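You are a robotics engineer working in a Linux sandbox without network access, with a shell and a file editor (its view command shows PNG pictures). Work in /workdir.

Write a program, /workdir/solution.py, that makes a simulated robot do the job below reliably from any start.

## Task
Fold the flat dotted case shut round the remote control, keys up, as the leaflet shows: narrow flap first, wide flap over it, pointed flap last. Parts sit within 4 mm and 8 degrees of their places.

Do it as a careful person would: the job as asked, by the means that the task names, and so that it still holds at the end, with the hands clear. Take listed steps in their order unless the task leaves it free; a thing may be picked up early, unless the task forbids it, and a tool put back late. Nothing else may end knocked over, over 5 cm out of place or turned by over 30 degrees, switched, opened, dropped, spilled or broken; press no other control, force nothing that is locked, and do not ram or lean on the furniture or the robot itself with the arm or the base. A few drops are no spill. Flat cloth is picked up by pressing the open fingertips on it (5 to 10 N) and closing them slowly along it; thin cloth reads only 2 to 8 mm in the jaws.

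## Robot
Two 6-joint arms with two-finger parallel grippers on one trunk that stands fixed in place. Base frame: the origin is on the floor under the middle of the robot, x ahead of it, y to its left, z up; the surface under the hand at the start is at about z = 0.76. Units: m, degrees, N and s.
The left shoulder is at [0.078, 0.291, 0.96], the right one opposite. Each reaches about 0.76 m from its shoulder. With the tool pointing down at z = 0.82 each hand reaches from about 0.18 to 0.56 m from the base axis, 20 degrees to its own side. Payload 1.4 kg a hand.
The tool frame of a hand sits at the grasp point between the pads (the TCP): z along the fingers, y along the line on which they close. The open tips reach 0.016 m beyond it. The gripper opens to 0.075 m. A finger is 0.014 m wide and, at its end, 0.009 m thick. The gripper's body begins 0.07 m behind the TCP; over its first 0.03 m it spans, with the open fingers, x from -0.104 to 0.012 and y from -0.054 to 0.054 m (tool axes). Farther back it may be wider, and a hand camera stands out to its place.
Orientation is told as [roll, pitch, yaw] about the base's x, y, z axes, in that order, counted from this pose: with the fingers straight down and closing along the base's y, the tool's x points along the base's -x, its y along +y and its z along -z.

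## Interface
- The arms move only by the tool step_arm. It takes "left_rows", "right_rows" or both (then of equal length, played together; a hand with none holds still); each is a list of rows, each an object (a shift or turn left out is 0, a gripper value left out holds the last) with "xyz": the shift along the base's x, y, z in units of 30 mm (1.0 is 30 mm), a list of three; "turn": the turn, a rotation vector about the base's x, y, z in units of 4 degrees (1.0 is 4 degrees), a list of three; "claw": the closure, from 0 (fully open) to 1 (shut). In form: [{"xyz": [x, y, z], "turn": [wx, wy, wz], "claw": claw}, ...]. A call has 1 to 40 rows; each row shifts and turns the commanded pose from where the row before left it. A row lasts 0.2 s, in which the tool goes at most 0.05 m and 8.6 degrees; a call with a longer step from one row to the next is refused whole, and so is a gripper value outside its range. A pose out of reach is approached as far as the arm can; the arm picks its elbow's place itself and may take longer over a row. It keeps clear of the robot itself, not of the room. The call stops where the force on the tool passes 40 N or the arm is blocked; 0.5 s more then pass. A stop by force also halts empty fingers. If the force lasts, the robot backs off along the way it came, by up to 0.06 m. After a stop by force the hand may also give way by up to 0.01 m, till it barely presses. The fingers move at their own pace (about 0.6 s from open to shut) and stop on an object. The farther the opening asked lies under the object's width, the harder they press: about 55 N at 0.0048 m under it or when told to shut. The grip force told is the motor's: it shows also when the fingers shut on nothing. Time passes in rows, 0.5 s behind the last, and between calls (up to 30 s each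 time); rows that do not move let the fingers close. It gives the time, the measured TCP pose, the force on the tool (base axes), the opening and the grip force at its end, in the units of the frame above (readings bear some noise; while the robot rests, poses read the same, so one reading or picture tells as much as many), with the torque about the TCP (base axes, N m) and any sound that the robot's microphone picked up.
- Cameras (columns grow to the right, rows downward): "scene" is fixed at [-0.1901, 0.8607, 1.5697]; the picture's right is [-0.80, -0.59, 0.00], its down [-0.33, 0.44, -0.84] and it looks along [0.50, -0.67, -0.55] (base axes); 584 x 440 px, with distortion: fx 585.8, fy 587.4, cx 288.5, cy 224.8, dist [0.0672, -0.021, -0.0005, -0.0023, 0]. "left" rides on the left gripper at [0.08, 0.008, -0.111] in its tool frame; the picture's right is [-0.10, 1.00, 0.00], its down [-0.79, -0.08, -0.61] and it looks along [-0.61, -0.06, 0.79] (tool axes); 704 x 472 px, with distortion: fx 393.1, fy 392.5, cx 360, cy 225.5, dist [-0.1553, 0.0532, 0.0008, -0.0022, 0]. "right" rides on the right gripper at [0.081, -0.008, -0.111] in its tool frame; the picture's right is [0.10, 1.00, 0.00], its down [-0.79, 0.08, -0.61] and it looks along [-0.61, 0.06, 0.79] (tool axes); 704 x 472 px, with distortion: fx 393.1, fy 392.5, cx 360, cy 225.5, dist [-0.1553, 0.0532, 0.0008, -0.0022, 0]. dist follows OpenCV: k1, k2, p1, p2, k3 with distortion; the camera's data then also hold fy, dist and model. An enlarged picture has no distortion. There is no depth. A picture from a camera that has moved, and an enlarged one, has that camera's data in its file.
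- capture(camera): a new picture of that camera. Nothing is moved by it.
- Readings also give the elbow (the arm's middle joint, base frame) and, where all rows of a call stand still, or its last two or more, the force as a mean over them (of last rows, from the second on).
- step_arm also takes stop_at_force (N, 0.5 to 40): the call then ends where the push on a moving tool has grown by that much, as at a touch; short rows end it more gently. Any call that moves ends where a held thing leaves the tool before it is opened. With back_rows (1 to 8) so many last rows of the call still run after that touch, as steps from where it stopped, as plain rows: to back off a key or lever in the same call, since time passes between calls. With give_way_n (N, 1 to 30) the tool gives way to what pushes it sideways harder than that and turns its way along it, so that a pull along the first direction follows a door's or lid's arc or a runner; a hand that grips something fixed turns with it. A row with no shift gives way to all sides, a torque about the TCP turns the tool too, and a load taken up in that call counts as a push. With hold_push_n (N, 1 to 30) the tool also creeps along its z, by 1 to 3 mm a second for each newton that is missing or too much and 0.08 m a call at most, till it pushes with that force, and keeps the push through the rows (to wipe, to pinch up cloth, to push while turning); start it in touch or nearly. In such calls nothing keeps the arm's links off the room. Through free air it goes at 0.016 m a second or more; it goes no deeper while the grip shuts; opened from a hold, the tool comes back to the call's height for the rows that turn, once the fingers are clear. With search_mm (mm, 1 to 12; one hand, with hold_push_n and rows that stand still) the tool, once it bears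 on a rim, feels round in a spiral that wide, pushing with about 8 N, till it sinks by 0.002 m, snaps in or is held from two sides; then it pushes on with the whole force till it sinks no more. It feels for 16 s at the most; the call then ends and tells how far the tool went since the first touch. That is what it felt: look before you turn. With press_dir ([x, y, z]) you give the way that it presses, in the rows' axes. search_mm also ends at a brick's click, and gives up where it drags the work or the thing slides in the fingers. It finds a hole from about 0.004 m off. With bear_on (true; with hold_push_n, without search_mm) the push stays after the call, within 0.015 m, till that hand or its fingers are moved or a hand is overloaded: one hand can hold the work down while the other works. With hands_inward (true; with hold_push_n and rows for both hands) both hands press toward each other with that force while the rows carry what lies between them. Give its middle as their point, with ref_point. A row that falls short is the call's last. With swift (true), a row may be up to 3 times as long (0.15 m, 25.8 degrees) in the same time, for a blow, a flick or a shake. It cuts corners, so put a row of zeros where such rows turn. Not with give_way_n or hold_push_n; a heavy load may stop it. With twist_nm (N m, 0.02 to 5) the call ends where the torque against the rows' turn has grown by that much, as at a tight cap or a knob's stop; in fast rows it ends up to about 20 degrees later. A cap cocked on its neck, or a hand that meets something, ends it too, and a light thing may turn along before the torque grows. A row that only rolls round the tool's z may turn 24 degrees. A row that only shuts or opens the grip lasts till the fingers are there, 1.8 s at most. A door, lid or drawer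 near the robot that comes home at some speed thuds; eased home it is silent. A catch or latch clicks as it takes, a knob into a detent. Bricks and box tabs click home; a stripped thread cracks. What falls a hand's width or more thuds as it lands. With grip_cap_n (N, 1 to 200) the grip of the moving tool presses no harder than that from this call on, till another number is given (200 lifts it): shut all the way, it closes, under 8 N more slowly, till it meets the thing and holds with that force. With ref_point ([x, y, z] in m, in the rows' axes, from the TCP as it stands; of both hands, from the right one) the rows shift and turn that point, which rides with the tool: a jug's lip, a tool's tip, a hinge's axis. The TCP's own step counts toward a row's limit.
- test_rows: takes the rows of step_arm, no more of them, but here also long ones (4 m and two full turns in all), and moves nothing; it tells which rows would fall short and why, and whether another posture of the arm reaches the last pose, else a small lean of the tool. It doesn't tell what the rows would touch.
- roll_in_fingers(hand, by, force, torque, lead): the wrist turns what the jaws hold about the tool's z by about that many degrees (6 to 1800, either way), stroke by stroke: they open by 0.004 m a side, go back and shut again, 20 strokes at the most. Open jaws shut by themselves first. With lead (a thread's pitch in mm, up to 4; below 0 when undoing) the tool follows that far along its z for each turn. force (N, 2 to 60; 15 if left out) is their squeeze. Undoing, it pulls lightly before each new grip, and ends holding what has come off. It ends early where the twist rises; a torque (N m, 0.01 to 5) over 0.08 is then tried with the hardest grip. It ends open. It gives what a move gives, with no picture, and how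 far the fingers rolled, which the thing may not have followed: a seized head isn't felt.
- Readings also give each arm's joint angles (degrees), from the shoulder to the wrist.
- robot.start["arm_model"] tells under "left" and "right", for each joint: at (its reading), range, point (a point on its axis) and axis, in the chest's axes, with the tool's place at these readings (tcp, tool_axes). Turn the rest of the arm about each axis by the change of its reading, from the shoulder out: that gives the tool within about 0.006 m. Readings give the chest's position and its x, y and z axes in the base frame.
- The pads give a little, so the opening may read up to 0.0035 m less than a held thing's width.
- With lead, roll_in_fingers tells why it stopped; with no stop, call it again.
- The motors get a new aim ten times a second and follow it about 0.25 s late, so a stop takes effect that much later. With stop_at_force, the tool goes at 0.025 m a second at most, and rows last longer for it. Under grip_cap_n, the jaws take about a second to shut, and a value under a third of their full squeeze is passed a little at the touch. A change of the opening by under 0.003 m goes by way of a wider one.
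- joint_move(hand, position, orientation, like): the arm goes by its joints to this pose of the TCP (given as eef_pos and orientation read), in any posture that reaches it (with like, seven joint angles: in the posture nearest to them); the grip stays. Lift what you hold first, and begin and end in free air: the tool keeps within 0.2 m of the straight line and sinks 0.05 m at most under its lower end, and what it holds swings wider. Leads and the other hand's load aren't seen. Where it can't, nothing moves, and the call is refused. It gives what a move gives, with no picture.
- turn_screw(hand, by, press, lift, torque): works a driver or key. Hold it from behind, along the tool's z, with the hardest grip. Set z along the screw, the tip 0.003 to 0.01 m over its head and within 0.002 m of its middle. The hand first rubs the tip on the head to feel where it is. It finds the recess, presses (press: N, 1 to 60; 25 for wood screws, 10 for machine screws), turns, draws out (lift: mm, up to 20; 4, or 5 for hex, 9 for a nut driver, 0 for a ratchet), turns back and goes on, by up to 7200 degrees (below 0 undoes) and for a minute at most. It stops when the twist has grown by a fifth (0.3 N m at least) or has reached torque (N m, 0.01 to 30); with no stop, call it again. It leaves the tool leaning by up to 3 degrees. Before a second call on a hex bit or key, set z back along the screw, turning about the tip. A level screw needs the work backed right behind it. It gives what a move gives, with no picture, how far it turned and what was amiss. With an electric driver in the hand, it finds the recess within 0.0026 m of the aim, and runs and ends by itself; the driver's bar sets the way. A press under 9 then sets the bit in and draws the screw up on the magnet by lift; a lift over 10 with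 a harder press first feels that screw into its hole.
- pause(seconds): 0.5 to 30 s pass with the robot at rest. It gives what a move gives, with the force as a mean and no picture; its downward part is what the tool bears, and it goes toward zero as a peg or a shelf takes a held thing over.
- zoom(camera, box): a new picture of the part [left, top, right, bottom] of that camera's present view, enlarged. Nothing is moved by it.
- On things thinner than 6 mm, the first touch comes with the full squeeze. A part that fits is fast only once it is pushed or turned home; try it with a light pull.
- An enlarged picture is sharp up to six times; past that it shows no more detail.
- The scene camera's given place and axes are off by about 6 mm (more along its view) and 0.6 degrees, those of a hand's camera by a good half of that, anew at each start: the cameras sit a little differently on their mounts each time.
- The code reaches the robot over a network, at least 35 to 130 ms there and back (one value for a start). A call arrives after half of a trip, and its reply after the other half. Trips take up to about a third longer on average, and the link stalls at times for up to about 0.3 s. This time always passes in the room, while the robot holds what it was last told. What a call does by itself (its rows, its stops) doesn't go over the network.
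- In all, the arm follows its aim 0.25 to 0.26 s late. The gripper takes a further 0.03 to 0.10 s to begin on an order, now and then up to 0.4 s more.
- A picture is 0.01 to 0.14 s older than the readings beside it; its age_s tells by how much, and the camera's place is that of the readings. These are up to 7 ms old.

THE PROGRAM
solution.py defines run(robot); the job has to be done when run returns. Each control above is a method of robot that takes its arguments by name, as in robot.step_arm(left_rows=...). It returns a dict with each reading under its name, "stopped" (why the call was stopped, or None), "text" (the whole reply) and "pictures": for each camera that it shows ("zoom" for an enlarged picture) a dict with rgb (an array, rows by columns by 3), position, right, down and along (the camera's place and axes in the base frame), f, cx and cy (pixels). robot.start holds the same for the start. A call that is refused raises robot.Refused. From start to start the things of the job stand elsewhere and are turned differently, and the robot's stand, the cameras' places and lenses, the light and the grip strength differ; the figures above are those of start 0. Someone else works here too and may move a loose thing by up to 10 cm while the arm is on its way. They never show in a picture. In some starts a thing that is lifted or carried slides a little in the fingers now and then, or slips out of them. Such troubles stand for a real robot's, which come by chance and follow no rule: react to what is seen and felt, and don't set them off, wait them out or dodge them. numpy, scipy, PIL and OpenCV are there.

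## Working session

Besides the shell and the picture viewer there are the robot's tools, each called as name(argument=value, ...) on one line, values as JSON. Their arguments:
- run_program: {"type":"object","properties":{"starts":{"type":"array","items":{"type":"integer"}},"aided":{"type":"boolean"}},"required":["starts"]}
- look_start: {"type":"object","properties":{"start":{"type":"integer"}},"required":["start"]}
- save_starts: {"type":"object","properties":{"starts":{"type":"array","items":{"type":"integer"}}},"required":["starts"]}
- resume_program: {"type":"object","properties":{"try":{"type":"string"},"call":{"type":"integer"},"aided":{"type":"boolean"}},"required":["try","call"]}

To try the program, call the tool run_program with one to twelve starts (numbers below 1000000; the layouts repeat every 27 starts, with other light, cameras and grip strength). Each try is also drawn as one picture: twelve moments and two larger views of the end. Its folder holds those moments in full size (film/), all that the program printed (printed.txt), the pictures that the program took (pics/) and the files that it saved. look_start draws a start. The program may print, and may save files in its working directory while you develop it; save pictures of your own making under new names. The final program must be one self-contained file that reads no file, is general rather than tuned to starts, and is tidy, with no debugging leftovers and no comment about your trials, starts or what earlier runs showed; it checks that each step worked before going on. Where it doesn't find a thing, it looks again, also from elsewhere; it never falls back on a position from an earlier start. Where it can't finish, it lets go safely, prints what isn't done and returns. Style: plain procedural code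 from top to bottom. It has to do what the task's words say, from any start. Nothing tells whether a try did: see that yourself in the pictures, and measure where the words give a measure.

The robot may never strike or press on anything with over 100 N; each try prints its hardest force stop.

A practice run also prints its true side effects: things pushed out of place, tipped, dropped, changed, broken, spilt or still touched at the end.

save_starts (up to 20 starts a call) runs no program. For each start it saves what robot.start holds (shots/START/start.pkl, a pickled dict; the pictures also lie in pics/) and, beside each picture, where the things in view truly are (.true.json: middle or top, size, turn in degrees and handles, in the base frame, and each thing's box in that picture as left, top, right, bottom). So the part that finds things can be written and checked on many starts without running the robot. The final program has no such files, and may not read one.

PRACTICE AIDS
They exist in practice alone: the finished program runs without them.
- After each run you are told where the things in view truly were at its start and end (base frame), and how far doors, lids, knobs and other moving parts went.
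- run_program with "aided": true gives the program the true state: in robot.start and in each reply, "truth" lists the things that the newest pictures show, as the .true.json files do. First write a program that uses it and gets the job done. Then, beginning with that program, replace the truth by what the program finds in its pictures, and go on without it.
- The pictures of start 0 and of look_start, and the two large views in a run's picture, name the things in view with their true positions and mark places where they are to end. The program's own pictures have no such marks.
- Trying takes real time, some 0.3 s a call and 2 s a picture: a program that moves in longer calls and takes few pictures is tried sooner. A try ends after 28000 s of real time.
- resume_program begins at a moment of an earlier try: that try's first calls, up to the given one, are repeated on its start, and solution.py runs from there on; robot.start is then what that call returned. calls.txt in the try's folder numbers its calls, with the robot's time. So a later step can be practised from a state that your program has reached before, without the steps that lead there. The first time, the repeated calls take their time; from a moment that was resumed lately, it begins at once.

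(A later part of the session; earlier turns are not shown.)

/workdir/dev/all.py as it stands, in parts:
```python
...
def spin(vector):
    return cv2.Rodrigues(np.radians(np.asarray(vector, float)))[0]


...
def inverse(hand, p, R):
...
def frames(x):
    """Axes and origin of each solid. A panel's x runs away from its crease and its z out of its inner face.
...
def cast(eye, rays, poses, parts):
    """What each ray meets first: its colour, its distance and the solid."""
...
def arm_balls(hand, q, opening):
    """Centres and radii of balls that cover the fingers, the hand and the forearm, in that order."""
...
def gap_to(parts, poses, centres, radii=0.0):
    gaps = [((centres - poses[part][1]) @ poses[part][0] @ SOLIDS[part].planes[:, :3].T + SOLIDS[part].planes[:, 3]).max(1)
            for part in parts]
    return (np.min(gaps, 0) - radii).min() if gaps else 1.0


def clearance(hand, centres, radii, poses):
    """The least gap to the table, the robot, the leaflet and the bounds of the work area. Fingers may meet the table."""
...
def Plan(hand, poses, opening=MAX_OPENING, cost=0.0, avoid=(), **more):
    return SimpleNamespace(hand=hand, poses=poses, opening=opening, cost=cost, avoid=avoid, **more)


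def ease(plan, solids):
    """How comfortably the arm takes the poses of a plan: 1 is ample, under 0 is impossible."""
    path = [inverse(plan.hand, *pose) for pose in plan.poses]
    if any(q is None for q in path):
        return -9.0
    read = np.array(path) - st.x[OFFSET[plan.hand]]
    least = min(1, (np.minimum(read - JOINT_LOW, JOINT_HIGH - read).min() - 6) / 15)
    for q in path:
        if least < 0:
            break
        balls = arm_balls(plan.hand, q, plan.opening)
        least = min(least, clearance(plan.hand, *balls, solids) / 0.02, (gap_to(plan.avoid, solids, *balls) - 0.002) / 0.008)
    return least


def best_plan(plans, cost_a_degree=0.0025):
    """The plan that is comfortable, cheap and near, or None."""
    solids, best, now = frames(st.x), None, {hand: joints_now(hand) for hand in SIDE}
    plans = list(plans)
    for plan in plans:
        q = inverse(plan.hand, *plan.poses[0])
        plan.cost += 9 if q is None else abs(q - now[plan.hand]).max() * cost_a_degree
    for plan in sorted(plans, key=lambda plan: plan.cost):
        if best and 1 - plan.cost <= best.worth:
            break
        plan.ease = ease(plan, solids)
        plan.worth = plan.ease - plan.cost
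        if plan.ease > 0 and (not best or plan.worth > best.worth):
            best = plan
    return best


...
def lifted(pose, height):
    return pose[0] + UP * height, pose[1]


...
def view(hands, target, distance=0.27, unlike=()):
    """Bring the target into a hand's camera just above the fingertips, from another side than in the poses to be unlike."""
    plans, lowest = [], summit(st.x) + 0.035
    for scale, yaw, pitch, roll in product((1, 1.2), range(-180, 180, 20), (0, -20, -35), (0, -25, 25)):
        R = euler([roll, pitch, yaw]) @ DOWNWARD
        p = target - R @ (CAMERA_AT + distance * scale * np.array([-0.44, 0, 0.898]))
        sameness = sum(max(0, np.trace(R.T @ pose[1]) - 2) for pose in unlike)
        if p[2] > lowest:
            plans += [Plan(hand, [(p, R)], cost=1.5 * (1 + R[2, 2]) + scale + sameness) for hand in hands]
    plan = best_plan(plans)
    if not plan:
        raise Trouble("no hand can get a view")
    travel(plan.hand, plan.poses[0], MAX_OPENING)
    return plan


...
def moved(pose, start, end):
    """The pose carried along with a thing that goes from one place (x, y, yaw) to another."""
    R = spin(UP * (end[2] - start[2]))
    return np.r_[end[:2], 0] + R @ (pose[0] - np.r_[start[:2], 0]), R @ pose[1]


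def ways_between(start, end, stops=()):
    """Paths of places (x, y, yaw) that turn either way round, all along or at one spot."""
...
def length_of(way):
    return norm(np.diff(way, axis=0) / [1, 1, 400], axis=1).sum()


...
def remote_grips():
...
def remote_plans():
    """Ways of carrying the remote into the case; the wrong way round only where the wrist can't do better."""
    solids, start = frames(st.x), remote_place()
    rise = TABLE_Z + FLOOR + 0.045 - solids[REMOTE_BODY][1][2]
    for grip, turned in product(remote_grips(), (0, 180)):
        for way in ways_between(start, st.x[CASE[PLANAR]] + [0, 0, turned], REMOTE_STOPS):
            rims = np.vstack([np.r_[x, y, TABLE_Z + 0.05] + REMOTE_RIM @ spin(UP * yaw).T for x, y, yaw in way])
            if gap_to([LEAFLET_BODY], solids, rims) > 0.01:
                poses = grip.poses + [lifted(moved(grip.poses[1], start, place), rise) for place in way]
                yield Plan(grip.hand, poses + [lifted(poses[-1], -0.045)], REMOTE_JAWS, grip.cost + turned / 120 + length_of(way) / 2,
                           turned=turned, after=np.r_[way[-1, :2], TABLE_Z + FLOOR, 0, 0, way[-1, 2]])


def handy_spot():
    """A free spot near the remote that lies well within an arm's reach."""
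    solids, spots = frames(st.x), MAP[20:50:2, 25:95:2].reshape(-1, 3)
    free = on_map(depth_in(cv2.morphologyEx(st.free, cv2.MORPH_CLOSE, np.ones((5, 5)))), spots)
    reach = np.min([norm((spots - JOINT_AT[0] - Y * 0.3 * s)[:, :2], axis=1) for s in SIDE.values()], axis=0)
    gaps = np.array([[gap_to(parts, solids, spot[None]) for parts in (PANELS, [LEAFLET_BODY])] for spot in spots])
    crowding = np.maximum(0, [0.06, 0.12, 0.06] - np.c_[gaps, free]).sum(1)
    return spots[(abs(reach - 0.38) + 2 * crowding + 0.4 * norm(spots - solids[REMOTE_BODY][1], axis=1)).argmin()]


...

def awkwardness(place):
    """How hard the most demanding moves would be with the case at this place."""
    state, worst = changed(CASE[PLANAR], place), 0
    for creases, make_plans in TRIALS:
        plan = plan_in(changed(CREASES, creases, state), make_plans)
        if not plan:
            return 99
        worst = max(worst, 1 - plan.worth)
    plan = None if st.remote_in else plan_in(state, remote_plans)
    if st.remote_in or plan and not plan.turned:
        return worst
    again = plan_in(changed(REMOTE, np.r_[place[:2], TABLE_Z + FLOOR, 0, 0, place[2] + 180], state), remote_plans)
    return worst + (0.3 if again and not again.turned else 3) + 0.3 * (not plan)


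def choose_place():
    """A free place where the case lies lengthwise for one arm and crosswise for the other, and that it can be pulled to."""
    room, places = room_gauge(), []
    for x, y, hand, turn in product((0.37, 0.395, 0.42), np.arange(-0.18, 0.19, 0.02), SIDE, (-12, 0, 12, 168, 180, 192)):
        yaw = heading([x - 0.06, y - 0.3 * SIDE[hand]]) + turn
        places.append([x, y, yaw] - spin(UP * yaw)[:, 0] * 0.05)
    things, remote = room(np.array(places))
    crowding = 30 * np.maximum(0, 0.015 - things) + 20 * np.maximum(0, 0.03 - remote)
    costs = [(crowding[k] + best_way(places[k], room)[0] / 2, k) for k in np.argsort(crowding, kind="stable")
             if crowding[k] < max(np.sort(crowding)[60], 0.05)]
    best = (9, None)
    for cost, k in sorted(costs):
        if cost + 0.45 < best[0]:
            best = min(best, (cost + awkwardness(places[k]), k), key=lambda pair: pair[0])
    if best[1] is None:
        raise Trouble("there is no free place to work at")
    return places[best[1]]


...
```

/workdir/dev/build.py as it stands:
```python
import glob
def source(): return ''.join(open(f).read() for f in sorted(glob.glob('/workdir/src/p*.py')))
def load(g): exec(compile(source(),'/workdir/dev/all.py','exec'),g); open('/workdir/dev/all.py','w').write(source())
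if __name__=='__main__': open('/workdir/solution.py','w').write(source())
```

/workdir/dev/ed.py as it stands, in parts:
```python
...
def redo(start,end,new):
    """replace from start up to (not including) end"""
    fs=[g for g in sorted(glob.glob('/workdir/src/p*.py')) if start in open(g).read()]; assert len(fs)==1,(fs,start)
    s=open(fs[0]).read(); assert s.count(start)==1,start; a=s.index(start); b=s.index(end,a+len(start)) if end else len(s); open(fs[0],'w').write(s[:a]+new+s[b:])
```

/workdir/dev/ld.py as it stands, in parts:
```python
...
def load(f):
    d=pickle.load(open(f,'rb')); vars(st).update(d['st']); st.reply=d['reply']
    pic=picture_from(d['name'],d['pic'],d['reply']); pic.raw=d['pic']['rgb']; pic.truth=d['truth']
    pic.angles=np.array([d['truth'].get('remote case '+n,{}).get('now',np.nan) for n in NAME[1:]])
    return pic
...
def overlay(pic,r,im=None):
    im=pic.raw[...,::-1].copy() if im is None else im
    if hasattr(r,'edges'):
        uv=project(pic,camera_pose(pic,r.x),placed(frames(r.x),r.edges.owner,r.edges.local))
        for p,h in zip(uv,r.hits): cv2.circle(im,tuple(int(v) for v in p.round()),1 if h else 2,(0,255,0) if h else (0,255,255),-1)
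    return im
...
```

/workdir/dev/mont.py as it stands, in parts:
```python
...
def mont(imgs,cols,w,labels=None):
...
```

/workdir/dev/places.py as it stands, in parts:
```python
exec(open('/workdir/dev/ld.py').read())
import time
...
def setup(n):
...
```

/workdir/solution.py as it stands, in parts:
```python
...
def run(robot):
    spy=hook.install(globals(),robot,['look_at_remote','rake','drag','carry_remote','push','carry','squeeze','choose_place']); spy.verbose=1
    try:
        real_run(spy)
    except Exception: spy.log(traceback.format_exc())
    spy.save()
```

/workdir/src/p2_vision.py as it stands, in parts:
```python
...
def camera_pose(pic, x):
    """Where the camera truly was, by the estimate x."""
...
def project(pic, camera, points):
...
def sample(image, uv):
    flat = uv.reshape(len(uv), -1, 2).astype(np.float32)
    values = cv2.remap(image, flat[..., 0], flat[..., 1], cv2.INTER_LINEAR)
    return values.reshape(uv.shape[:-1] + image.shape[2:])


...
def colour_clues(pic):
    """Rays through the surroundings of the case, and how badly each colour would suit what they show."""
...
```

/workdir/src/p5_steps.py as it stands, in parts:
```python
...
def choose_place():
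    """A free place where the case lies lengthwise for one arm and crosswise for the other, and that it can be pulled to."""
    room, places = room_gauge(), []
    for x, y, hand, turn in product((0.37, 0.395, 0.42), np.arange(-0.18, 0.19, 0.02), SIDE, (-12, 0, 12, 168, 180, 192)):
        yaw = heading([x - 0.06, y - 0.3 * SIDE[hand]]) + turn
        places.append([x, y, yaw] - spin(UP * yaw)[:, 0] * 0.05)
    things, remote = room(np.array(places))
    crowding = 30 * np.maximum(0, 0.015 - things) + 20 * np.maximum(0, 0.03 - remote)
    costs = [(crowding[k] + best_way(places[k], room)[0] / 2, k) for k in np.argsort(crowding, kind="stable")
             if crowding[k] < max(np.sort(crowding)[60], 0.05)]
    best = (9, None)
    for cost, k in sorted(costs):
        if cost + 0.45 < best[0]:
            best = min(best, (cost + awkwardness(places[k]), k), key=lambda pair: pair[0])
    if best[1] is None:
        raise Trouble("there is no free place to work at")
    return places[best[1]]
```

```bash
cd /workdir; kill -- -$(cat /tmp/bash_jobs.1000/1cd2fcd9bd30/pid); python3 - <<'EOF'
import sys; sys.path.insert(0,'/workdir/dev'); from ed import *
redo('''    path = [inverse(plan.hand, *pose) for pose in plan.poses]
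    if any''','''def best_plan''','''    least, path = 1.0, []
    for pose in plan.poses[:2] + plan.poses[:1:-1]:
        path.append(inverse(plan.hand, *pose))
        if path[-1] is None:
            return -9.0
        read = path[-1] - st.x[OFFSET[plan.hand]]
        least = min(least, (np.minimum(read - JOINT_LOW, JOINT_HIGH - read).min() - 6) / 15)
        if least < needed:
            return least
    for q in path:
        balls = arm_balls(plan.hand, q, plan.opening)
        least = min(least, clearance(plan.hand, *balls, solids) / 0.02, (gap_to(plan.avoid, solids, *balls) - 0.002) / 0.008)
        if least < needed:
            break
    return least


''')
sub('def ease(plan, solids):','def ease(plan, solids, needed=0.0):')
sub('''        plan.ease = ease(plan, solids)
''','''        plan.ease = ease(plan, solids, max(0, best.worth + plan.cost) if best else 0)
''')
redo('''    for grip, turned in product(remote_grips(), (0, 180)):''','''def handy_spot''','''    at_hand = list(remote_grips())
    for turned in (0, 180):
        for way in ways_between(start, st.x[CASE[PLANAR]] + [0, 0, turned], REMOTE_STOPS):
            rims = np.vstack([np.r_[x, y, TABLE_Z + 0.05] + REMOTE_RIM @ spin(UP * yaw).T for x, y, yaw in way])
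            for grip in at_hand if gap_to([LEAFLET_BODY], solids, rims) > 0.01 else []:
                last = moved(grip.poses[1], start, way[-1])
                if ease(Plan(grip.hand, [lifted(last, rise)]), solids) > 0:
                    poses = [lifted(moved(grip.poses[1], start, place), rise) for place in way] + [lifted(last, rise - 0.045)]
                    yield Plan(grip.hand, grip.poses + poses, REMOTE_JAWS, grip.cost + turned / 120 + length_of(way) / 2,
                               turned=turned, after=np.r_[way[-1, :2], TABLE_Z + FLOOR, 0, 0, way[-1, 2]])


''')
sub('def awkwardness(place):','def awkwardness(place, limit=9):')
sub('''        if not plan:
            return 99
''','''        if not plan or 1 - plan.worth > limit:
            return 99
''')
sub('cost + awkwardness(places[k]), k)','cost + awkwardness(places[k], best[0] - cost), k)')
EOF
cat > /tmp/t.py <<'EOF'
import sys; sys.argv=['x']
exec(open('/workdir/dev/places.py').read())
import cProfile,pstats
pic=setup(3); x,y=MAP[...,0],MAP[...,1]
st.free=np.maximum(st.free,((x>0.24)&(x<0.6)&(y>-0.22)&(y<0.3))).astype(np.float32)
aw=awkwardness
def awkwardness(p,l):
    t=time.time(); r=aw(p,l); L.append((round(r,2),round(time.time()-t,1))); return r
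L=[]
cProfile.run('print(choose_place())','/tmp/prof'); print(len(L),[(float(a),b) for a,b in L[:40]])
pstats.Stats('/tmp/prof').sort_stats('cumtime').print_stats(18)
EOF
timeout 400 python3 /tmp/t.py | cut -c1-600 | grep -v '^$'
```

```text
[  0.4   0.1 147.2]
157 [(4.06, 1.8), (3.84, 1.8), (4.2, 1.9), (0.95, 2.0), (0.93, 2.4), (99.0, 0.2), (99.0, 0.8), (99.0, 0.3), (99.0, 0.8), (99.0, 0.8), (0.84, 2.5), (1.01, 2.3), (99.0, 0.3), (99.0, 0.9), (0.93, 1.9), (99.0, 0.2), (0.95, 1.9), (99.0, 0.7), (99.0, 0.2), (99.0, 0.2), (0.83, 2.0), (0.93, 2.1), (99.0, 0.2), (99.0, 0.2), (0.83, 2.0), (0.98, 2.0), (0.95, 1.7), (99.0, 0.2), (99.0, 0.3), (99.0, 0.6), (99.0, 0.2), (99.0, 0.2), (0.72, 2.0), (0.93, 2.4), (0.7, 2.5), (99.0, 0.9), (99.0, 0.3), (0.8, 2.0), (99.0, 0.7), (99.0, 0.3)]
Mon Dec 21 11:25:40 2026    /tmp/prof
         46273730 function calls (46265762 primitive calls) in 143.632 seconds
   Ordered by: cumulative time
   List reduced from 226 to 18 due to restriction <18>
   ncalls  tottime  percall  cumtime  percall filename:lineno(function)
        1    0.000    0.000  143.632  143.632 {built-in method builtins.exec}
        1    0.000    0.000  143.632  143.632 <string>:1(<module>)
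        1    0.013    0.013  143.631  143.631 /workdir/dev/all.py:1415(choose_place)
      157    0.003    0.000  141.324    0.900 /tmp/t.py:7(awkwardness)
      157    0.015    0.000  141.316    0.900 /workdir/dev/all.py:1400(awkwardness)
      831    0.307    0.000  141.288    0.170 /workdir/dev/all.py:1393(plan_in)
      831    0.503    0.001  140.978    0.170 /workdir/dev/all.py:804(best_plan)
    42528    3.282    0.000   41.638    0.001 /workdir/dev/all.py:1080(push_plans)
    11837    0.496    0.000   39.364    0.003 /workdir/dev/all.py:1133(carry_plans)
   112168    5.220    0.000   38.185    0.000 /workdir/dev/all.py:1058(tip_pose)
     9651    1.657    0.000   34.597    0.004 /workdir/dev/all.py:1290(remote_plans)
   288481   11.050    0.000   33.449    0.000 /workdir/dev/all.py:1095(touch)
    32602    1.312    0.000   30.580    0.001 /workdir/dev/all.py:785(ease)
    31191    2.301    0.000   15.342    0.000 /workdir/dev/all.py:753(arm_balls)
  1277064   15.113    0.000   15.113    0.000 /workdir/dev/all.py:55(ray_at)
   170719    3.148    0.000   14.288    0.000 /workdir/dev/all.py:1189(moved)
```

```bash
cd /workdir; sed -i 's/if cost + 0.45 < best\[0\]:/if cost + 0.65 < best[0]:/' src/p5_steps.py; grep -n "0.65 < best" src/p5_steps.py
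```

```text
377:        if cost + 0.65 < best[0]:
```

run_program(starts=[4,5], aided=true)

```text
start 4: the program ran to its end; ended at 551 s after 209 calls; force stops 0; side effects: none; picture: runs/028_start4/film.png
truly, at the start (base frame, m): red dotted remote case middle [0.312, 0.081, 0.762], turned -116.0 degrees; remote control middle [0.551, -0.135, 0.769], turned 65.0 degrees; remote case narrow flap middle [0.249, 0.112, 0.778], turned to 14.0 degrees (shut 90.0, open 0.0); remote case narrow side middle [0.277, 0.098, 0.765], turned to 13.8 degrees (shut 90.0, open 0.0); remote case wide flap middle [0.382, 0.047, 0.781], turned to 14.0 degrees (shut 90.0, open 0.0); remote case wide side middle [0.348, 0.064, 0.765], turned to 13.7 degrees (shut 90.0, open 0.0); remote case short end middle [0.358, 0.177, 0.765], turned to 14.0 degrees (shut 90.0, open 0.0); yellow striped lining middle [0.38, -0.48, 0.78]; pressing board middle [0.376, -0.476, 0.768], turned -90.0 degrees; remote case head end middle [0.264, -0.016, 0.765], turned to 13.9 degrees (shut 90.0, open 0.0); remote case pointed flap middle [0.248, -0.049, 0.781], turned to 14.0 degrees (shut 90.0, open 0.0); leaflet middle [0.627, 0.232, 0.893], turned -92.0 degrees; presser foot middle [0.661, -0.44, 0.896], slid to 0.0022 (shut 0.0, open 0.011); red dotted remote cover middle [0.659, -0.399, 0.831]; sewing machine middle [0.663, -0.597, 0.913], turned to -0.0 degrees (shut 0.0, open 48.0)
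truly, at the end (base frame, m): remote case pointed flap middle [0.375, -0.018, 0.793], turned to 89.4 degrees (shut 90.0, open 0.0); remote case wide flap middle [0.336, 0.037, 0.789], turned to 88.9 degrees (shut 90.0, open 0.0); remote case head end middle [0.389, -0.039, 0.777], turned to 91.2 degrees (shut 90.0, open 0.0); remote case narrow flap middle [0.333, 0.035, 0.784], turned to 90.7 degrees (shut 90.0, open 0.0); remote case narrow side middle [0.315, 0.022, 0.773], turned to 91.6 degrees (shut 90.0, open 0.0); remote case wide side middle [0.359, 0.052, 0.775], turned to 91.5 degrees (shut 90.0, open 0.0); remote case short end middle [0.284, 0.114, 0.776], turned to 90.7 degrees (shut 90.0, open 0.0); leaflet middle [0.627, 0.232, 0.893], turned -92.0 degrees
truly, parts that move: remote case narrow flap turns from 90 (shut) to 0 (open) degrees: 14 at the start, 13.8 to 90.7 on the way, 90.7 at the end; remote case narrow side turns from 90 (shut) to 0 (open) degrees: 13.8 at the start, 0 to 91.6 on the way, 91.6 at the end; remote case wide flap turns from 90 (shut) to 0 (open) degrees: 14 at the start, 10.8 to 88.9 on the way, 88.9 at the end; remote case wide side turns from 90 (shut) to 0 (open) degrees: 13.7 at the start, -0 to 93 on the way, 91.5 at the end; remote case short end turns from 90 (shut) to 0 (open) degrees: 14 at the start, 12.7 to 91.2 on the way, 90.7 at the end; remote case head end turns from 90 (shut) to 0 (open) degrees: 13.9 at the start, 7.4 to 91.2 on the way, 91.2 at the end; remote case pointed flap turns from 90 (shut) to 0 (open) degrees: 14 at the start, 13 to 89.4 on the way, 89.4 at the end; presser foot slides from 0 (shut) to 11 (open) mm: 2.2 at the start, 2.2 to 2.2 on the way, 2.2 at the end

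start 5: the program ran to its end; ended at 728 s after 269 calls; force stops 0; side effects: none; picture: runs/028_start5/film.png
truly, at the start (base frame, m): red dotted remote case middle [0.431, 0.105, 0.762], turned -68.0 degrees; remote control middle [0.583, -0.108, 0.769], turned -17.0 degrees; remote case short end middle [0.391, 0.203, 0.765], turned to 14.0 degrees (shut 90.0, open 0.0); remote case narrow flap middle [0.367, 0.078, 0.778], turned to 14.0 degrees (shut 90.0, open 0.0); remote case narrow side middle [0.395, 0.09, 0.765], turned to 13.8 degrees (shut 90.0, open 0.0); remote case wide side middle [0.468, 0.12, 0.765], turned to 13.7 degrees (shut 90.0, open 0.0); remote case wide flap middle [0.503, 0.134, 0.781], turned to 14.0 degrees (shut 90.0, open 0.0); yellow striped lining middle [0.483, -0.409, 0.78]; pressing board middle [0.479, -0.406, 0.768], turned -90.0 degrees; remote case head end middle [0.472, 0.004, 0.765], turned to 13.9 degrees (shut 90.0, open 0.0); remote case pointed flap middle [0.486, -0.03, 0.781], turned to 14.0 degrees (shut 90.0, open 0.0); leaflet middle [0.719, 0.235, 0.893], turned -89.0 degrees
truly, at the end (base frame, m): remote case pointed flap middle [0.392, 0.014, 0.793], turned to 90.3 degrees (shut 90.0, open 0.0); remote case wide flap middle [0.43, 0.07, 0.789], turned to 90.0 degrees (shut 90.0, open 0.0); remote case wide side middle [0.453, 0.055, 0.775], turned to 90.5 degrees (shut 90.0, open 0.0); remote case head end middle [0.378, -0.007, 0.777], turned to 90.3 degrees (shut 90.0, open 0.0); remote case narrow flap middle [0.428, 0.072, 0.784], turned to 89.5 degrees (shut 90.0, open 0.0); remote case narrow side middle [0.409, 0.085, 0.773], turned to 94.2 degrees (shut 90.0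, open 0.0); remote case short end middle [0.484, 0.147, 0.776], turned to 88.9 degrees (shut 90.0, open 0.0); leaflet middle [0.719, 0.235, 0.893], turned -89.0 degrees; pressing board middle [0.479, -0.406, 0.768], turned -90.0 degrees; yellow striped lining middle [0.483, -0.409, 0.78]
truly, parts that move: remote case short end turns from 90 (shut) to 0 (open) degrees: 14 at the start, 12.4 to 88.9 on the way, 88.9 at the end; remote case narrow flap turns from 90 (shut) to 0 (open) degrees: 14 at the start, 13.7 to 91 on the way, 89.5 at the end; remote case narrow side turns from 90 (shut) to 0 (open) degrees: 13.8 at the start, -0.1 to 94.2 on the way, 94.2 at the end; remote case wide side turns from 90 (shut) to 0 (open) degrees: 13.7 at the start, -0.2 to 90.6 on the way, 90.5 at the end; remote case wide flap turns from 90 (shut) to 0 (open) degrees: 14 at the start, 12.4 to 95.7 on the way, 90 at the end; remote case head end turns from 90 (shut) to 0 (open) degrees: 13.9 at the start, 6.3 to 91.3 on the way, 90.3 at the end; remote case pointed flap turns from 90 (shut) to 0 (open) degrees: 14 at the start, 13 to 90.3 on the way, 90.3 at the end; needle bar slides from -1 (shut) to 28 (open) mm: 0 at the start, 0 to 0 on the way, 0 at the end
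```

```bash
cd /workdir; dev/C 028_start4 '> push' | cut -c1-150 | sed 's/ r [-0-9.,]* | T/ | T/; s/ r [-0-9,t]* F/ F/'
```

```text
/workdir/runs/028_start4
#57 t215 > push narrow flap 74 0.012
  #58 l 13 T 2 14 1 14 13 11 14 c 335,40,-56 F [ 1. -0.  0.] w 74.5
#60 case r True 0.89 n143 mis 0.05 f1 E 2 13 2 13 13 11 14 c 343,44,304 r 0.3,-0.8,3.2,0.6
   plan fold the narrow flap: right ease 1.00 cost 0.39 q [ 41.  24. 133.  11.  76.  97.]
  #65 r 21 T 0 73 -0 13 13 10 14 c 339,44,-56 F [-1. -1.  1.] w 0.0
     miss(case axes) [ 0.9982 -0.9525 -0.6742]
#68 case r True 0.92 n179 mis 0.06 f1 E -2 75 1 12 13 10 14 c 348,48,304 r 0.0,-1.0,3.2,0.6
#68 t255 > carry narrow flap 55
#71 case l True 0.98 n117 mis 0.07 f1 E -1 74 0 12 13 9 14 c 346,47,305 r -0.0,-1.1,3.2,0.6
   plan lead the narrow flap: left ease 0.95 cost 0.00 q [ 59.  38.  88.  54. 107.   4.]
  #74 l 5 T -0 73 0 13 13 10 14 c 339,44,-56 F [-1.  0.  1.] w 2.8
  #75 l 36 T 56 53 1 11 13 10 14 c 341,42,-56 F [-1. -0. -0.] w 2.8
     miss(case axes) [-0.7521  0.702  -1.5068]
  #76 l 2 T 56 52 1 11 13 9 14 c 341,42,-56 F [-1.  1. -1.] w 13.6
#79 case l True 0.93 n165 mis 0.13 f4 E 54 56 1 13 13 9 14 c 348,46,304 r 0.1,-1.5,3.2,0.5
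#79 t302 > push wide flap 72 0.012
#81 case l True 0.82 n143 mis 0.07 f1 E 53 57 -0 12 13 9 14 c 347,47,305 r -0.0,-1.8,3.4,0.4
   plan fold the wide flap: left ease 1.00 cost 0.37 q [ 21.  46.  86.  40.  74. -32.]
  #86 l 20 T 56 53 -0 68 13 9 14 c 338,40,-56 F [2. 0. 0.] w 0.0
     miss(case axes) [-0.3443  2.635  -0.8842]
#89 case l True 0.85 n158 mis 0.15 f4 E 53 57 -1 69 13 9 13 c 344,44,305 r 0.2,-1.8,3.3,0.3
#89 t342 > carry wide flap 80
#91 case l True 0.84 n124 mis 0.10 f4 E 53 57 -2 69 13 9 13 c 344,44,305 r 0.1,-2.0,3.4,0.3
   plan lead the wide flap: left ease 0.87 cost 0.20 q [ 23.  45.  75.  62.  65. -31.]
  #95 l 5 T 56 53 -0 67 13 9 14 c 338,40,-56 F [-1.  0.  1.] w 2.5
  #96 l 40 T 56 53 52 31 13 9 13 c 338,41,-56 F [ 3. -1.  0.] w 2.5
  #97 l 18 T 56 53 70 23 13 8 13 c 335,39,-56 F [-1.  1. -0.] w 2.5
     miss(case axes) [-0.0634  1.3005  0.6385]
#101 case l True 0.74 n128 mis 0.27 f4 E 53 56 78 11 13 9 13 c 342,42,304 r 0.1,-1.8,3.4,0.3
#101 t403 > push wide side 88 0.005
#103 case l True 0.83 n96 mis 0.09 f4 E 53 56 69 24 13 9 13 c 342,42,304 r 0.1,-1.9,3.4,0.2
   plan fold the wide side: left ease 1.00 cost 0.30 q [ 27.  42.  92.  42.  65. -26.]
  #107 l 6 T 56 53 93 23 13 8 13 c 335,39,-56 F [ 1. -1. -1.] w 0.0
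     miss(case axes) [-0.9101  0.8513 -0.1683]
#110 case l True 0.97 n136 mis 0.15 f4 E 53 56 92 24 14 10 13 c 341,42,304 r 0.1,-2.0,3.4,0.4
#110 t442 > push narrow side 88.0 0.005
#112 case l True 0.90 n90 mis 0.14 f4 E 54 56 93 23 13 9 13 c 341,42,304 r 0.3,-1.9,3.4,0.4
   plan fold the narrow side: left ease 1.00 cost 0.06 q [ 60.  44.  92.  46. 110.   4.]
  #117 l 9 T 91 53 93 23 13 8 13 c 336,39,-57 F [ 0. -1. -1.] w 0.0
     miss(case axes) [-3.053  -2.286  -2.5183]
#120 case l True 0.98 n118 mis 0.15 f4 E 89 55 92 24 13 9 13 c 342,44,304 r 0.3,-1.9,3.4,0.4
#120 t483 > push narrow flap 178.91062120999015 0.012
#124 case l True 0.91 n139 mis 0.04 f1 E 89 56 92 24 14 10 12 c 341,43,304 r 0.4,-1.9,3.4,0.4
   plan fold the narrow flap: left ease 1.00 cost 0.27 q [ 60.  33. 104.  44. 110. -85.]
  #126 l 9 T 91 90 93 23 13 8 13 c 336,39,-57 F [-0. -0. -0.] w 0.0
     miss(case axes) [ 0.0037 -0.8618  1.0665]
  #127 l 11 T 91 90 92 21 13 8 13 c 336,39,-57 F [-1. -0.  0.] w 0.0
#131 case l True 0.90 n88 mis 0.05 f1 E 89 90 91 24 14 9 12 c 342,43,304 r 0.4,-1.9,3.4,0.4
#131 t517 > carry wide flap 90.67754006693649
#134 case r True 0.87 n33 mis 0.15 f4 E 89 92 91 24 14 9 12 c 342,43,304 r 0.4,-1.9,3.4,0.4
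   plan lead the wide flap: right ease 1.00 cost 0.50 q [ 60.  25. 105.  28. 100. -66.]
  #136 r 5 T 91 90 90 24 13 8 13 c 336,39,-56 F [-1. -1. -1.] w 2.9
  #137 r 6 T 91 90 89 35 13 8 13 c 336,38,-56 F [ 1. -0.  0.] w 2.9
     miss(case axes) [-1.4495 -0.0425  1.2279]
#141 case r True 0.93 n136 mis 0.09 f1 E 90 90 90 33 14 9 12 c 342,42,304 r 0.4,-1.9,3.4,0.4
#141 t562 > push wide flap 180 0.012
#144 case l True 1.00 n49 mis 0.13 f4 E 88 91 90 34 15 9 12 c 342,42,304 r 0.4,-1.9,3.4,0.4
   plan fold the wide flap: left ease 1.00 cost 0.11 q [ 41.  39.  82.  59.  90. -14.]
  #148 l 17 T 91 90 93 88 13 8 13 c 336,38,-56 F [ 1. -1.  2.] w 0.0
     miss(case axes) [-1.4575 -2.1083  1.5316]
#151 case l True 0.96 n77 mis 0.15 f4 E 86 91 91 91 15 9 11 c 343,43,305 r 0.4,-1.9,3.4,0.4
#151 t604 > squeeze
#153 case l True 0.98 n56 mis 0.08 f1 E 86 91 92 90 15 9 11 c 342,42,304 r 0.4,-1.9,3.4,0.4
   plan squeeze the sides: left ease 1.00 cost 0.00 q [ 44.  41.  87.  52.  90. -12.]
     miss(case axes) [-2.0724 -1.2009 -1.1976]
  #157 l 5 T 91 90 92 88 13 8 13 c 336,38,-56 F [1. 0. 1.] w 57.1
#161 case l True 1.00 n74 mis 0.15 f4 E 90 91 91 87 15 10 10 c 341,44,304 r 0.4,-1.9,3.4,0.4
#161 t631 > push short end 94.0 0.005
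#163 case l True 0.93 n55 mis 0.01 f1 E 91 90 90 88 13 10 10 c 341,43,305 | T 91 90 92 88 13 8 13 c 336,38,-56 r -0,-2,4,0
   plan fold the short end: left ease 1.00 cost 0.39 q [ 15.  23. 134.  25.  72.  48.]
  #165 l 15 T 91 90 92 89 91 8 13 c 337,34,-56 F [-1.  1.  0.] w 0.0
     miss(case axes) [-1.5501 -0.1346  0.1635]
#168 case l True 0.88 n95 mis 0.03 f1 E 92 90 89 88 92 10 10 c 342,39,305 r 0.4,-1.9,3.4,0.4
#168 t657 > push pointed flap 74 0.012
#171 case r True 0.93 n101 mis 0.05 f1 E 91 89 89 88 92 9 12 c 343,39,305 r 0.4,-1.9,3.4,0.4
   plan fold the pointed flap: right ease 1.00 cost 0.30 q [ 16.  46.  86.  39.  67. -14.]
  #176 r 20 T 91 90 92 89 91 7 70 c 337,35,-55 F [ 1. -0. -0.] w 0.1
     miss(case axes) [ 1.4482  1.6511 -0.3396]
  #177 r 9 T 91 90 92 89 91 7 71 c 337,35,-55 F [-0.  1. -0.] w 0.1
#179 case r True 0.81 n98 mis 0.11 f4 E 91 89 87 88 92 8 70 c 343,40,305 r 0.4,-1.9,3.4,0.4
#179 t693 > carry pointed flap 55
#181 case r True 0.85 n107 mis 0.04 f1 E 90 89 88 88 92 8 70 c 342,39,305 r 0.4,-1.9,3.4,0.4
   plan lead the pointed flap: right ease 1.00 cost 0.20 q [27. 37. 83. 50. 77. -6.]
  #185 r 5 T 91 90 92 89 91 8 70 c 336,36,-56 F [-0. -0. -0.] w 5.2
  #186 r 29 T 92 91 92 89 91 51 59 c 337,37,-56 F [ 0. -0. -0.] w 5.2
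     miss(case axes) [1.7296 0.8015 0.0863]
#190 case r True 0.92 n97 mis 0.14 f4 E 90 89 88 88 92 50 60 c 341,42,305 r 0.4,-1.9,3.4,0.4
#190 t741 > push head end 93.0 0.005
#194 case r True 0.80 n40 mis 0.21 f4 E 89 89 88 88 93 49 60 c 341,40,305 r 0.4,-1.9,3.4,0.4
   plan fold the head end: right ease 0.99 cost 0.07 q [23. 47. 84. 51. 80. 78.]
  #199 r 10 T 92 91 92 89 91 91 59 c 337,37,-56 F [ 0. -1.  0.] w 0.0
     miss(case axes) [ 1.3876 -0.4815 -1.4527]
#202 case r True 1.00 n79 mis 0.04 f1 E 89 89 88 87 92 89 60 c 340,42,305 r 0.4,-1.9,3.4,0.4
#202 t792 > push pointed flap 179.40180844106476 0.02
#204 case r True 0.94 n67 mis 0.03 f1 E 88 89 89 87 92 90 60 c 340,41,305 r 0.4,-1.9,3.4,0.4
   plan fold the pointed flap: right ease 0.89 cost 0.06 q [38. 50. 66. 64. 80.  3.]
  #206 r 12 T 92 91 92 89 91 91 89 c 337,37,-56 F [ 0. -0.  3.] w 0.1
     miss(case axes) [1.2154 0.4956 3.9114]
#209 case r True 1.00 n72 mis 0.10 f1 E 89 89 89 87 92 91 89 c 339,41,305 r 0.4,-1.9,3.4,0.4
```

View /workdir/runs/028_start4/film.png

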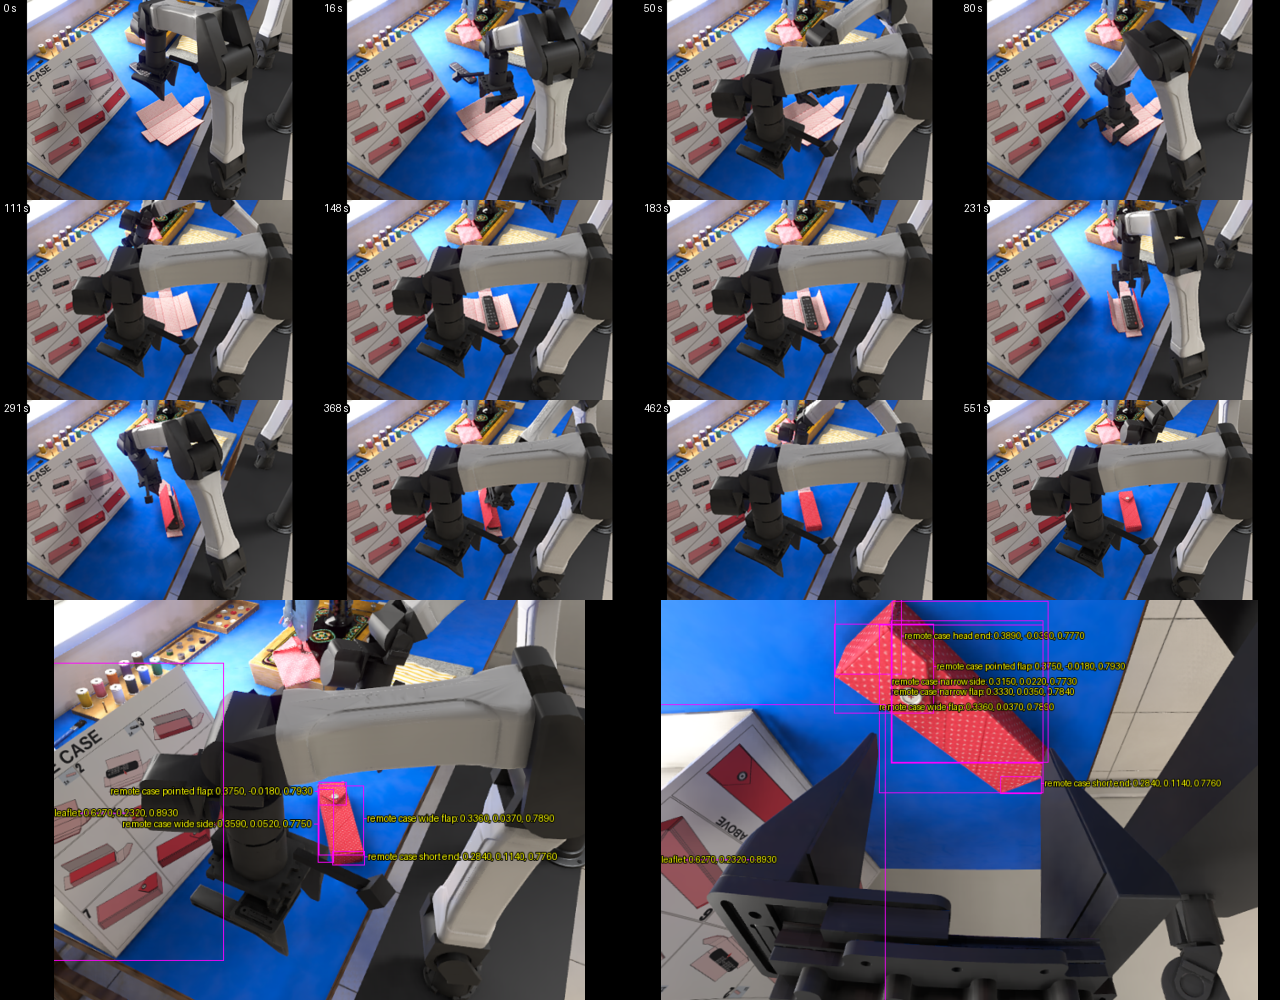

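```bash
cd /workdir; dev/C 028_start5 | grep -v "miss\|plan " | cut -c1-150 | sed 's/ r [-0-9.,]* | T/ | T/; s/ r [-0-9,t]* F/ F/' | awk '/> /{print; next} /case|remote/{print}' | tail -75 | cut -c1-110
cat > /tmp/t.py <<'EOF'
exec(open('/workdir/dev/ld.py').read())
pic=load('/workdir/runs/028_start4/p209.pkl'); r=fit(pic,PANELS,st.x); x=r.x
R,o=frames(x)[POINTED_FLAP]
g=np.dstack(np.meshgrid(np.arange(-0.01,0.08,0.0002),np.arange(-0.035,0.035,0.0002),[-0.0014])).reshape(-1,3)
uv=project(pic,camera_pose(pic,x),o+g@R.T).reshape(350,-1,2)
im=sample(pic.raw,uv)[...,::-1].copy()
for k in range(0,8): cv2.line(im,(50+50*k,0),(50+50*k,15),(0,255,0),1)
cv2.imwrite('/tmp/a.png',im)
EOF
python3 /tmp/t.py; ls pics | head -30
```

```text
#25 case r True 0.87 n123 mis 0.04 f1 E 14 14 13 14 14 13 14 c 421,100,292
#25 remote r True 0.70 n38  f7 E 14 14 13 14 14 13 14 c 421,100,292 r 253.7,61.2,0.1,-38.9
#25 t112 > choose_place
#25 t118 > drag [  0.4232   0.0613 235.6881]
#28 case l True 0.90 n84 mis 0.26 f4 E 14 14 13 14 14 13 14 c 422,100,292 r 253.2,61.3,0.1,-38.9
#36 case l True 0.92 n182 mis 0.09 f1 E 13 14 11 13 14 13 14 c 425,59,236 r 61.2,217.9,0.1,16.5
#36 t167 > look_at_remote
#39 case r True 1.00 n94 mis 0.18 f4 E 13 14 10 14 14 13 14 c 425,60,236 r 61.9,218.3,0.1,16.5
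#39 remote r True 0.83 n45  f1 E 13 14 10 14 14 13 14 c 425,60,236 r 60.6,218.3,-0.2,16.6
#39 t183 > carry_remote
#41 remote r True 0.71 n27  f7 E 13 14 10 14 14 13 14 c 425,59,236 r 55.6,221.1,0.0,16.7
#43 remote r True 0.86 n32  f1 E 13 14 10 14 14 13 14 c 425,59,236 r 55.2,219.7,-0.0,16.6
#61 t252 > look_at_remote
#63 case r True 0.93 n139 mis 0.08 f1 E 12 13 10 12 13 13 14 c 424,62,236 r 0.6,2.0,2.9,-0.1
#63 remote r True 0.89 n33  f1 E 12 13 10 12 13 13 14 c 424,62,236 r 3.1,1.2,3.0,0.0
#63 t260 > carry_remote
#66 remote l True 1.00 n44  f7 E 12 13 10 12 13 13 14 c 424,62,236 r 10.0,1.2,2.3,-0.5
#82 t323 > look_at_remote
#84 case l True 0.95 n168 mis 0.12 f4 E 4 13 3 11 13 14 14 c 425,62,236 r 0.2,-0.1,2.9,0.1
#84 remote l True 0.84 n42  f1 E 4 13 3 11 13 14 14 c 425,61,236 r -1.9,-2.1,2.8,0.7
#84 t333 > push narrow flap 74 0.012
#86 case l True 0.93 n144 mis 0.19 f4 E 3 14 1 12 13 13 13 c 424,62,236 r -2.4,-1.2,3.1,0.8
#94 case l True 0.98 n169 mis 0.17 f4 E 2 68 0 11 13 12 13 c 431,58,236 r -2.6,-1.1,3.1,0.8
#94 t377 > carry narrow flap 55
#97 case r True 0.86 n102 mis 0.26 f4 E 2 68 0 12 13 12 13 c 431,58,236 r -2.7,-1.1,3.2,0.8
#104 case r True 0.86 n178 mis 0.22 f4 E 54 56 1 12 12 12 13 c 431,60,236 r -3.7,-1.7,3.3,0.6
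#104 t437 > push wide flap 72 0.012
#106 case r True 0.83 n115 mis 0.09 f4 E 54 56 -0 13 12 12 13 c 431,58,236 r -4.0,-2.0,3.4,0.8
#114 case r True 0.80 n184 mis 0.27 f4 E 55 55 0 70 12 11 13 c 426,61,235 r -4.6,-2.8,3.5,0.7
#114 t477 > carry wide flap 80
#116 case r False  mis 0.56 f4 E 55 55 0 70 12 11 13 c 426,61,235 r -4.6,-2.8,3.5,0.7
#118 case r True 0.85 n180 mis 0.16 f4 E 55 54 -0 71 12 11 13 c 426,62,235 r -4.8,-2.8,3.5,0.7
#120 case r False  mis 0.58 f4 E 55 54 -0 71 12 11 13 c 426,62,235 r -4.8,-2.8,3.5,0.7
#122 case r True 0.79 n177 mis 0.27 f4 E 56 54 -0 71 12 11 13 c 426,62,235 r -4.8,-2.9,3.5,0.7
#124 case r False  mis 0.51 f4 E 56 54 -0 71 12 11 13 c 426,62,235 r -4.8,-2.9,3.5,0.7
#126 case r True 0.81 n181 mis 0.27 f4 E 56 53 -0 71 12 11 13 c 426,62,235 r -4.9,-2.9,3.5,0.7
#128 case r True 0.83 n114 mis 0.35 f4 E 56 53 -1 72 12 11 13 c 426,62,235 r -4.9,-3.0,3.5,0.7
#139 case r False  mis 0.89 f4 E 56 53 80 12 12 11 13 c 426,62,235 r -4.9,-3.0,3.5,0.7
#141 case r True 0.79 n181 mis 0.07 f4 E 55 56 65 27 12 11 13 c 421,66,235 r -5.0,-2.7,3.5,0.9
#141 t630 > push wide side 88 0.005
#143 case r True 0.64 n108 mis 0.12 f4 E 55 56 64 28 12 10 13 c 421,66,235 r -4.9,-3.0,3.5,0.9
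#153 case r True 0.83 n126 mis 0.05 f1 E 55 56 84 28 12 10 14 c 422,66,235 r -4.9,-3.0,3.5,0.9
#153 t671 > push wide side 88 0.005
#157 case r True 0.70 n56 mis 0.19 f4 E 55 56 85 27 11 10 14 c 422,66,235 r -5.0,-2.1,3.5,0.5
#167 case r True 0.86 n133 mis 0.04 f1 E 55 56 86 28 11 10 14 c 422,66,235 r -5.0,-2.0,3.5,0.5
#167 t715 > push narrow side 88.0 0.005
#170 case l True 0.88 n92 mis 0.11 f4 E 55 55 86 28 11 10 14 c 421,67,235 r -5.0,-1.9,3.5,0.6
#175 case l True 0.89 n119 mis 0.32 f4 E 93 55 86 28 11 11 14 c 421,69,235 r -5.0,-1.8,3.5,0.6
#175 t756 > push narrow flap 180 0.012
#177 case l True 0.86 n42 mis 0.35 f4 E 93 55 85 28 11 11 14 c 421,69,235 r -5.0,-1.8,3.5,0.6
#184 case l True 0.88 n122 mis 0.31 f4 E 93 92 84 28 11 11 13 c 421,69,235 r -5.0,-1.8,3.5,0.6
#184 t796 > carry wide flap 84.14431154050509
#186 case l True 0.87 n41 mis 0.06 f1 E 93 92 84 29 11 11 13 c 421,68,235 r -5.0,-1.8,3.5,0.6
#197 case l True 0.91 n131 mis 0.15 f4 E 94 90 83 64 12 12 12 c 421,67,234 r -5.0,-1.8,3.5,0.6
#197 t846 > push wide flap 172.7128680738648 0.012
#201 case l True 1.00 n32 mis 0.06 f1 E 93 90 77 71 12 12 12 c 421,67,234 r -4.9,-1.8,3.5,0.6
#209 case l True 0.91 n103 mis 0.24 f4 E 94 90 77 99 13 11 12 c 422,68,234 r -5.0,-1.8,3.5,0.6
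#209 t875 > squeeze
#211 case l True 0.93 n54 mis 0.03 f1 E 94 90 77 99 12 11 12 c 421,68,234 r -4.9,-1.8,3.5,0.6
#220 case l True 0.87 n83 mis 0.21 f4 E 92 90 88 92 13 11 12 c 422,68,235 r -5.0,-1.8,3.5,0.6
#220 t902 > push short end 94.0 0.005
#222 case l True 0.88 n90 mis 0.05 f1 E 93 90 88 92 13 11 12 c 422,68,235 r -5.0,-1.7,3.5,0.6
#230 case l True 0.98 n111 mis 0.04 f1 E 95 90 87 93 89 11 12 c 418,63,235 r -5.0,-1.7,3.5,0.6
#230 t924 > push pointed flap 74 0.012
#233 case r True 0.82 n94 mis 0.09 f4 E 95 89 88 93 90 10 13 c 416,65,235 r -5.0,-1.7,3.5,0.6
#240 case r True 0.90 n89 mis 0.09 f1 E 94 88 87 92 90 10 67 c 420,67,234 r -4.9,-1.7,3.5,0.6
#240 t957 > carry pointed flap 55
#243 case l True 0.90 n85 mis 0.08 f1 E 94 88 87 92 90 8 68 c 420,67,234 r -4.9,-1.7,3.5,0.6
#253 case l True 0.92 n110 mis 0.15 f4 E 95 88 87 93 90 55 55 c 419,67,235 r -5.0,-1.7,3.5,0.6
#253 t993 > push head end 93.0 0.005
#256 case r True 0.88 n60 mis 0.11 f4 E 94 88 88 90 91 54 55 c 419,68,235 r -5.0,-1.7,3.5,0.6
#262 case r True 0.96 n51 mis 0.07 f1 E 94 88 86 90 91 90 55 c 423,68,235 r -5.0,-1.7,3.5,0.6
#262 t1026 > push pointed flap 180 0.02
#264 case r True 0.97 n64 mis 0.05 f1 E 94 88 86 90 91 90 55 c 422,69,235 r -5.0,-1.7,3.5,0.6
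#269 case r True 0.98 n56 mis 0.25 f4 E 94 88 86 91 91 90 90 c 423,68,234 r -5.0,-1.7,3.5,0.6
a.png
l1.png
m1.png
m2.png
```

```bash
cd /workdir; grep -n "T " runs/028_start5/log.txt | grep -E "#(4[0-9]|5[0-9]|6[0-9]|7[0-9]|8[0-9]|9[0-4]|104|114|141|153|175|186|197|209|220|269) " | sed 's/.*\(#[0-9]*\).* T \(.*\) c \(.*\) r \([^ ]*\).*/\1 \4/' | uniq -f1 | tr '\n' ';'
cat > /tmp/t.py <<'EOF'
exec(open('/workdir/dev/ld.py').read())
ims=[cv2.imread('/tmp/a.png')]
for n in (116,139,175):
    pic=load(f'/workdir/runs/028_start5/p{n}.pkl')
    r=fit(pic,PANELS+[REMOTE_BODY],st.x); c=colour_clues(pic)
    eye,axes=camera_pose(pic,r.x); rays=c.rays@axes.T
    col,_,own=cast(eye,rays,frames(r.x),st.present); N=np.isin(own,PANELS).sum()+100
    print(n,f'{r.share:.2f}',' '.join(f'{c.costs[col==k,k].sum()/N:.2f}' for k in range(5)))
    im=overlay(pic,r); uv=project(pic,(eye,axes),eye+rays)
    for p,k in zip(uv,c.costs[np.arange(len(col)),col]):
        if k>0.4: cv2.circle(im,tuple(int(v) for v in p),1,(255,0,255),-1)
    ims.append(im)
cv2.imwrite('/tmp/b.png',mont(ims[1:]+ims[:1],2,600))
EOF
python3 /tmp/t.py
```

```text
#40 62,218,1,16,t0;#48 61,220,1,16,t0;#49 11,-2,39,0,t1;#50 11,-2,10,0,t2;#51 9,-3,11,0,t1;#55 6,-1,6,-1,t2;#56 5,-0,6,-1,t1;#59 4,1,5,0,t1;#60 4,1,4,0,t0;#71 -3,-2,44,-1,t0;#72 -4,-1,16,-1,t0;#74 -4,-1,14,0,t0;#75 -4,-3,15,0,t0;#77 -4,-3,4,0,t1;#78 -4,-3,6,0,t1;#79 -5,-2,5,0,t1;#80 -4,-3,4,0,t0;#91 -5,-2,4,1,t0;#104 -4,-3,4,1,t0;#141 -5,-2,4,1,t0;#153 -4,-3,4,1,t0;#175 -4,-1,4,0,t0;116 0.84 0.17 0.01 0.00 0.01 0.18
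139 0.75 0.26 0.02 0.01 0.01 0.12
175 0.89 0.30 0.01 0.01 0.00 0.00
```

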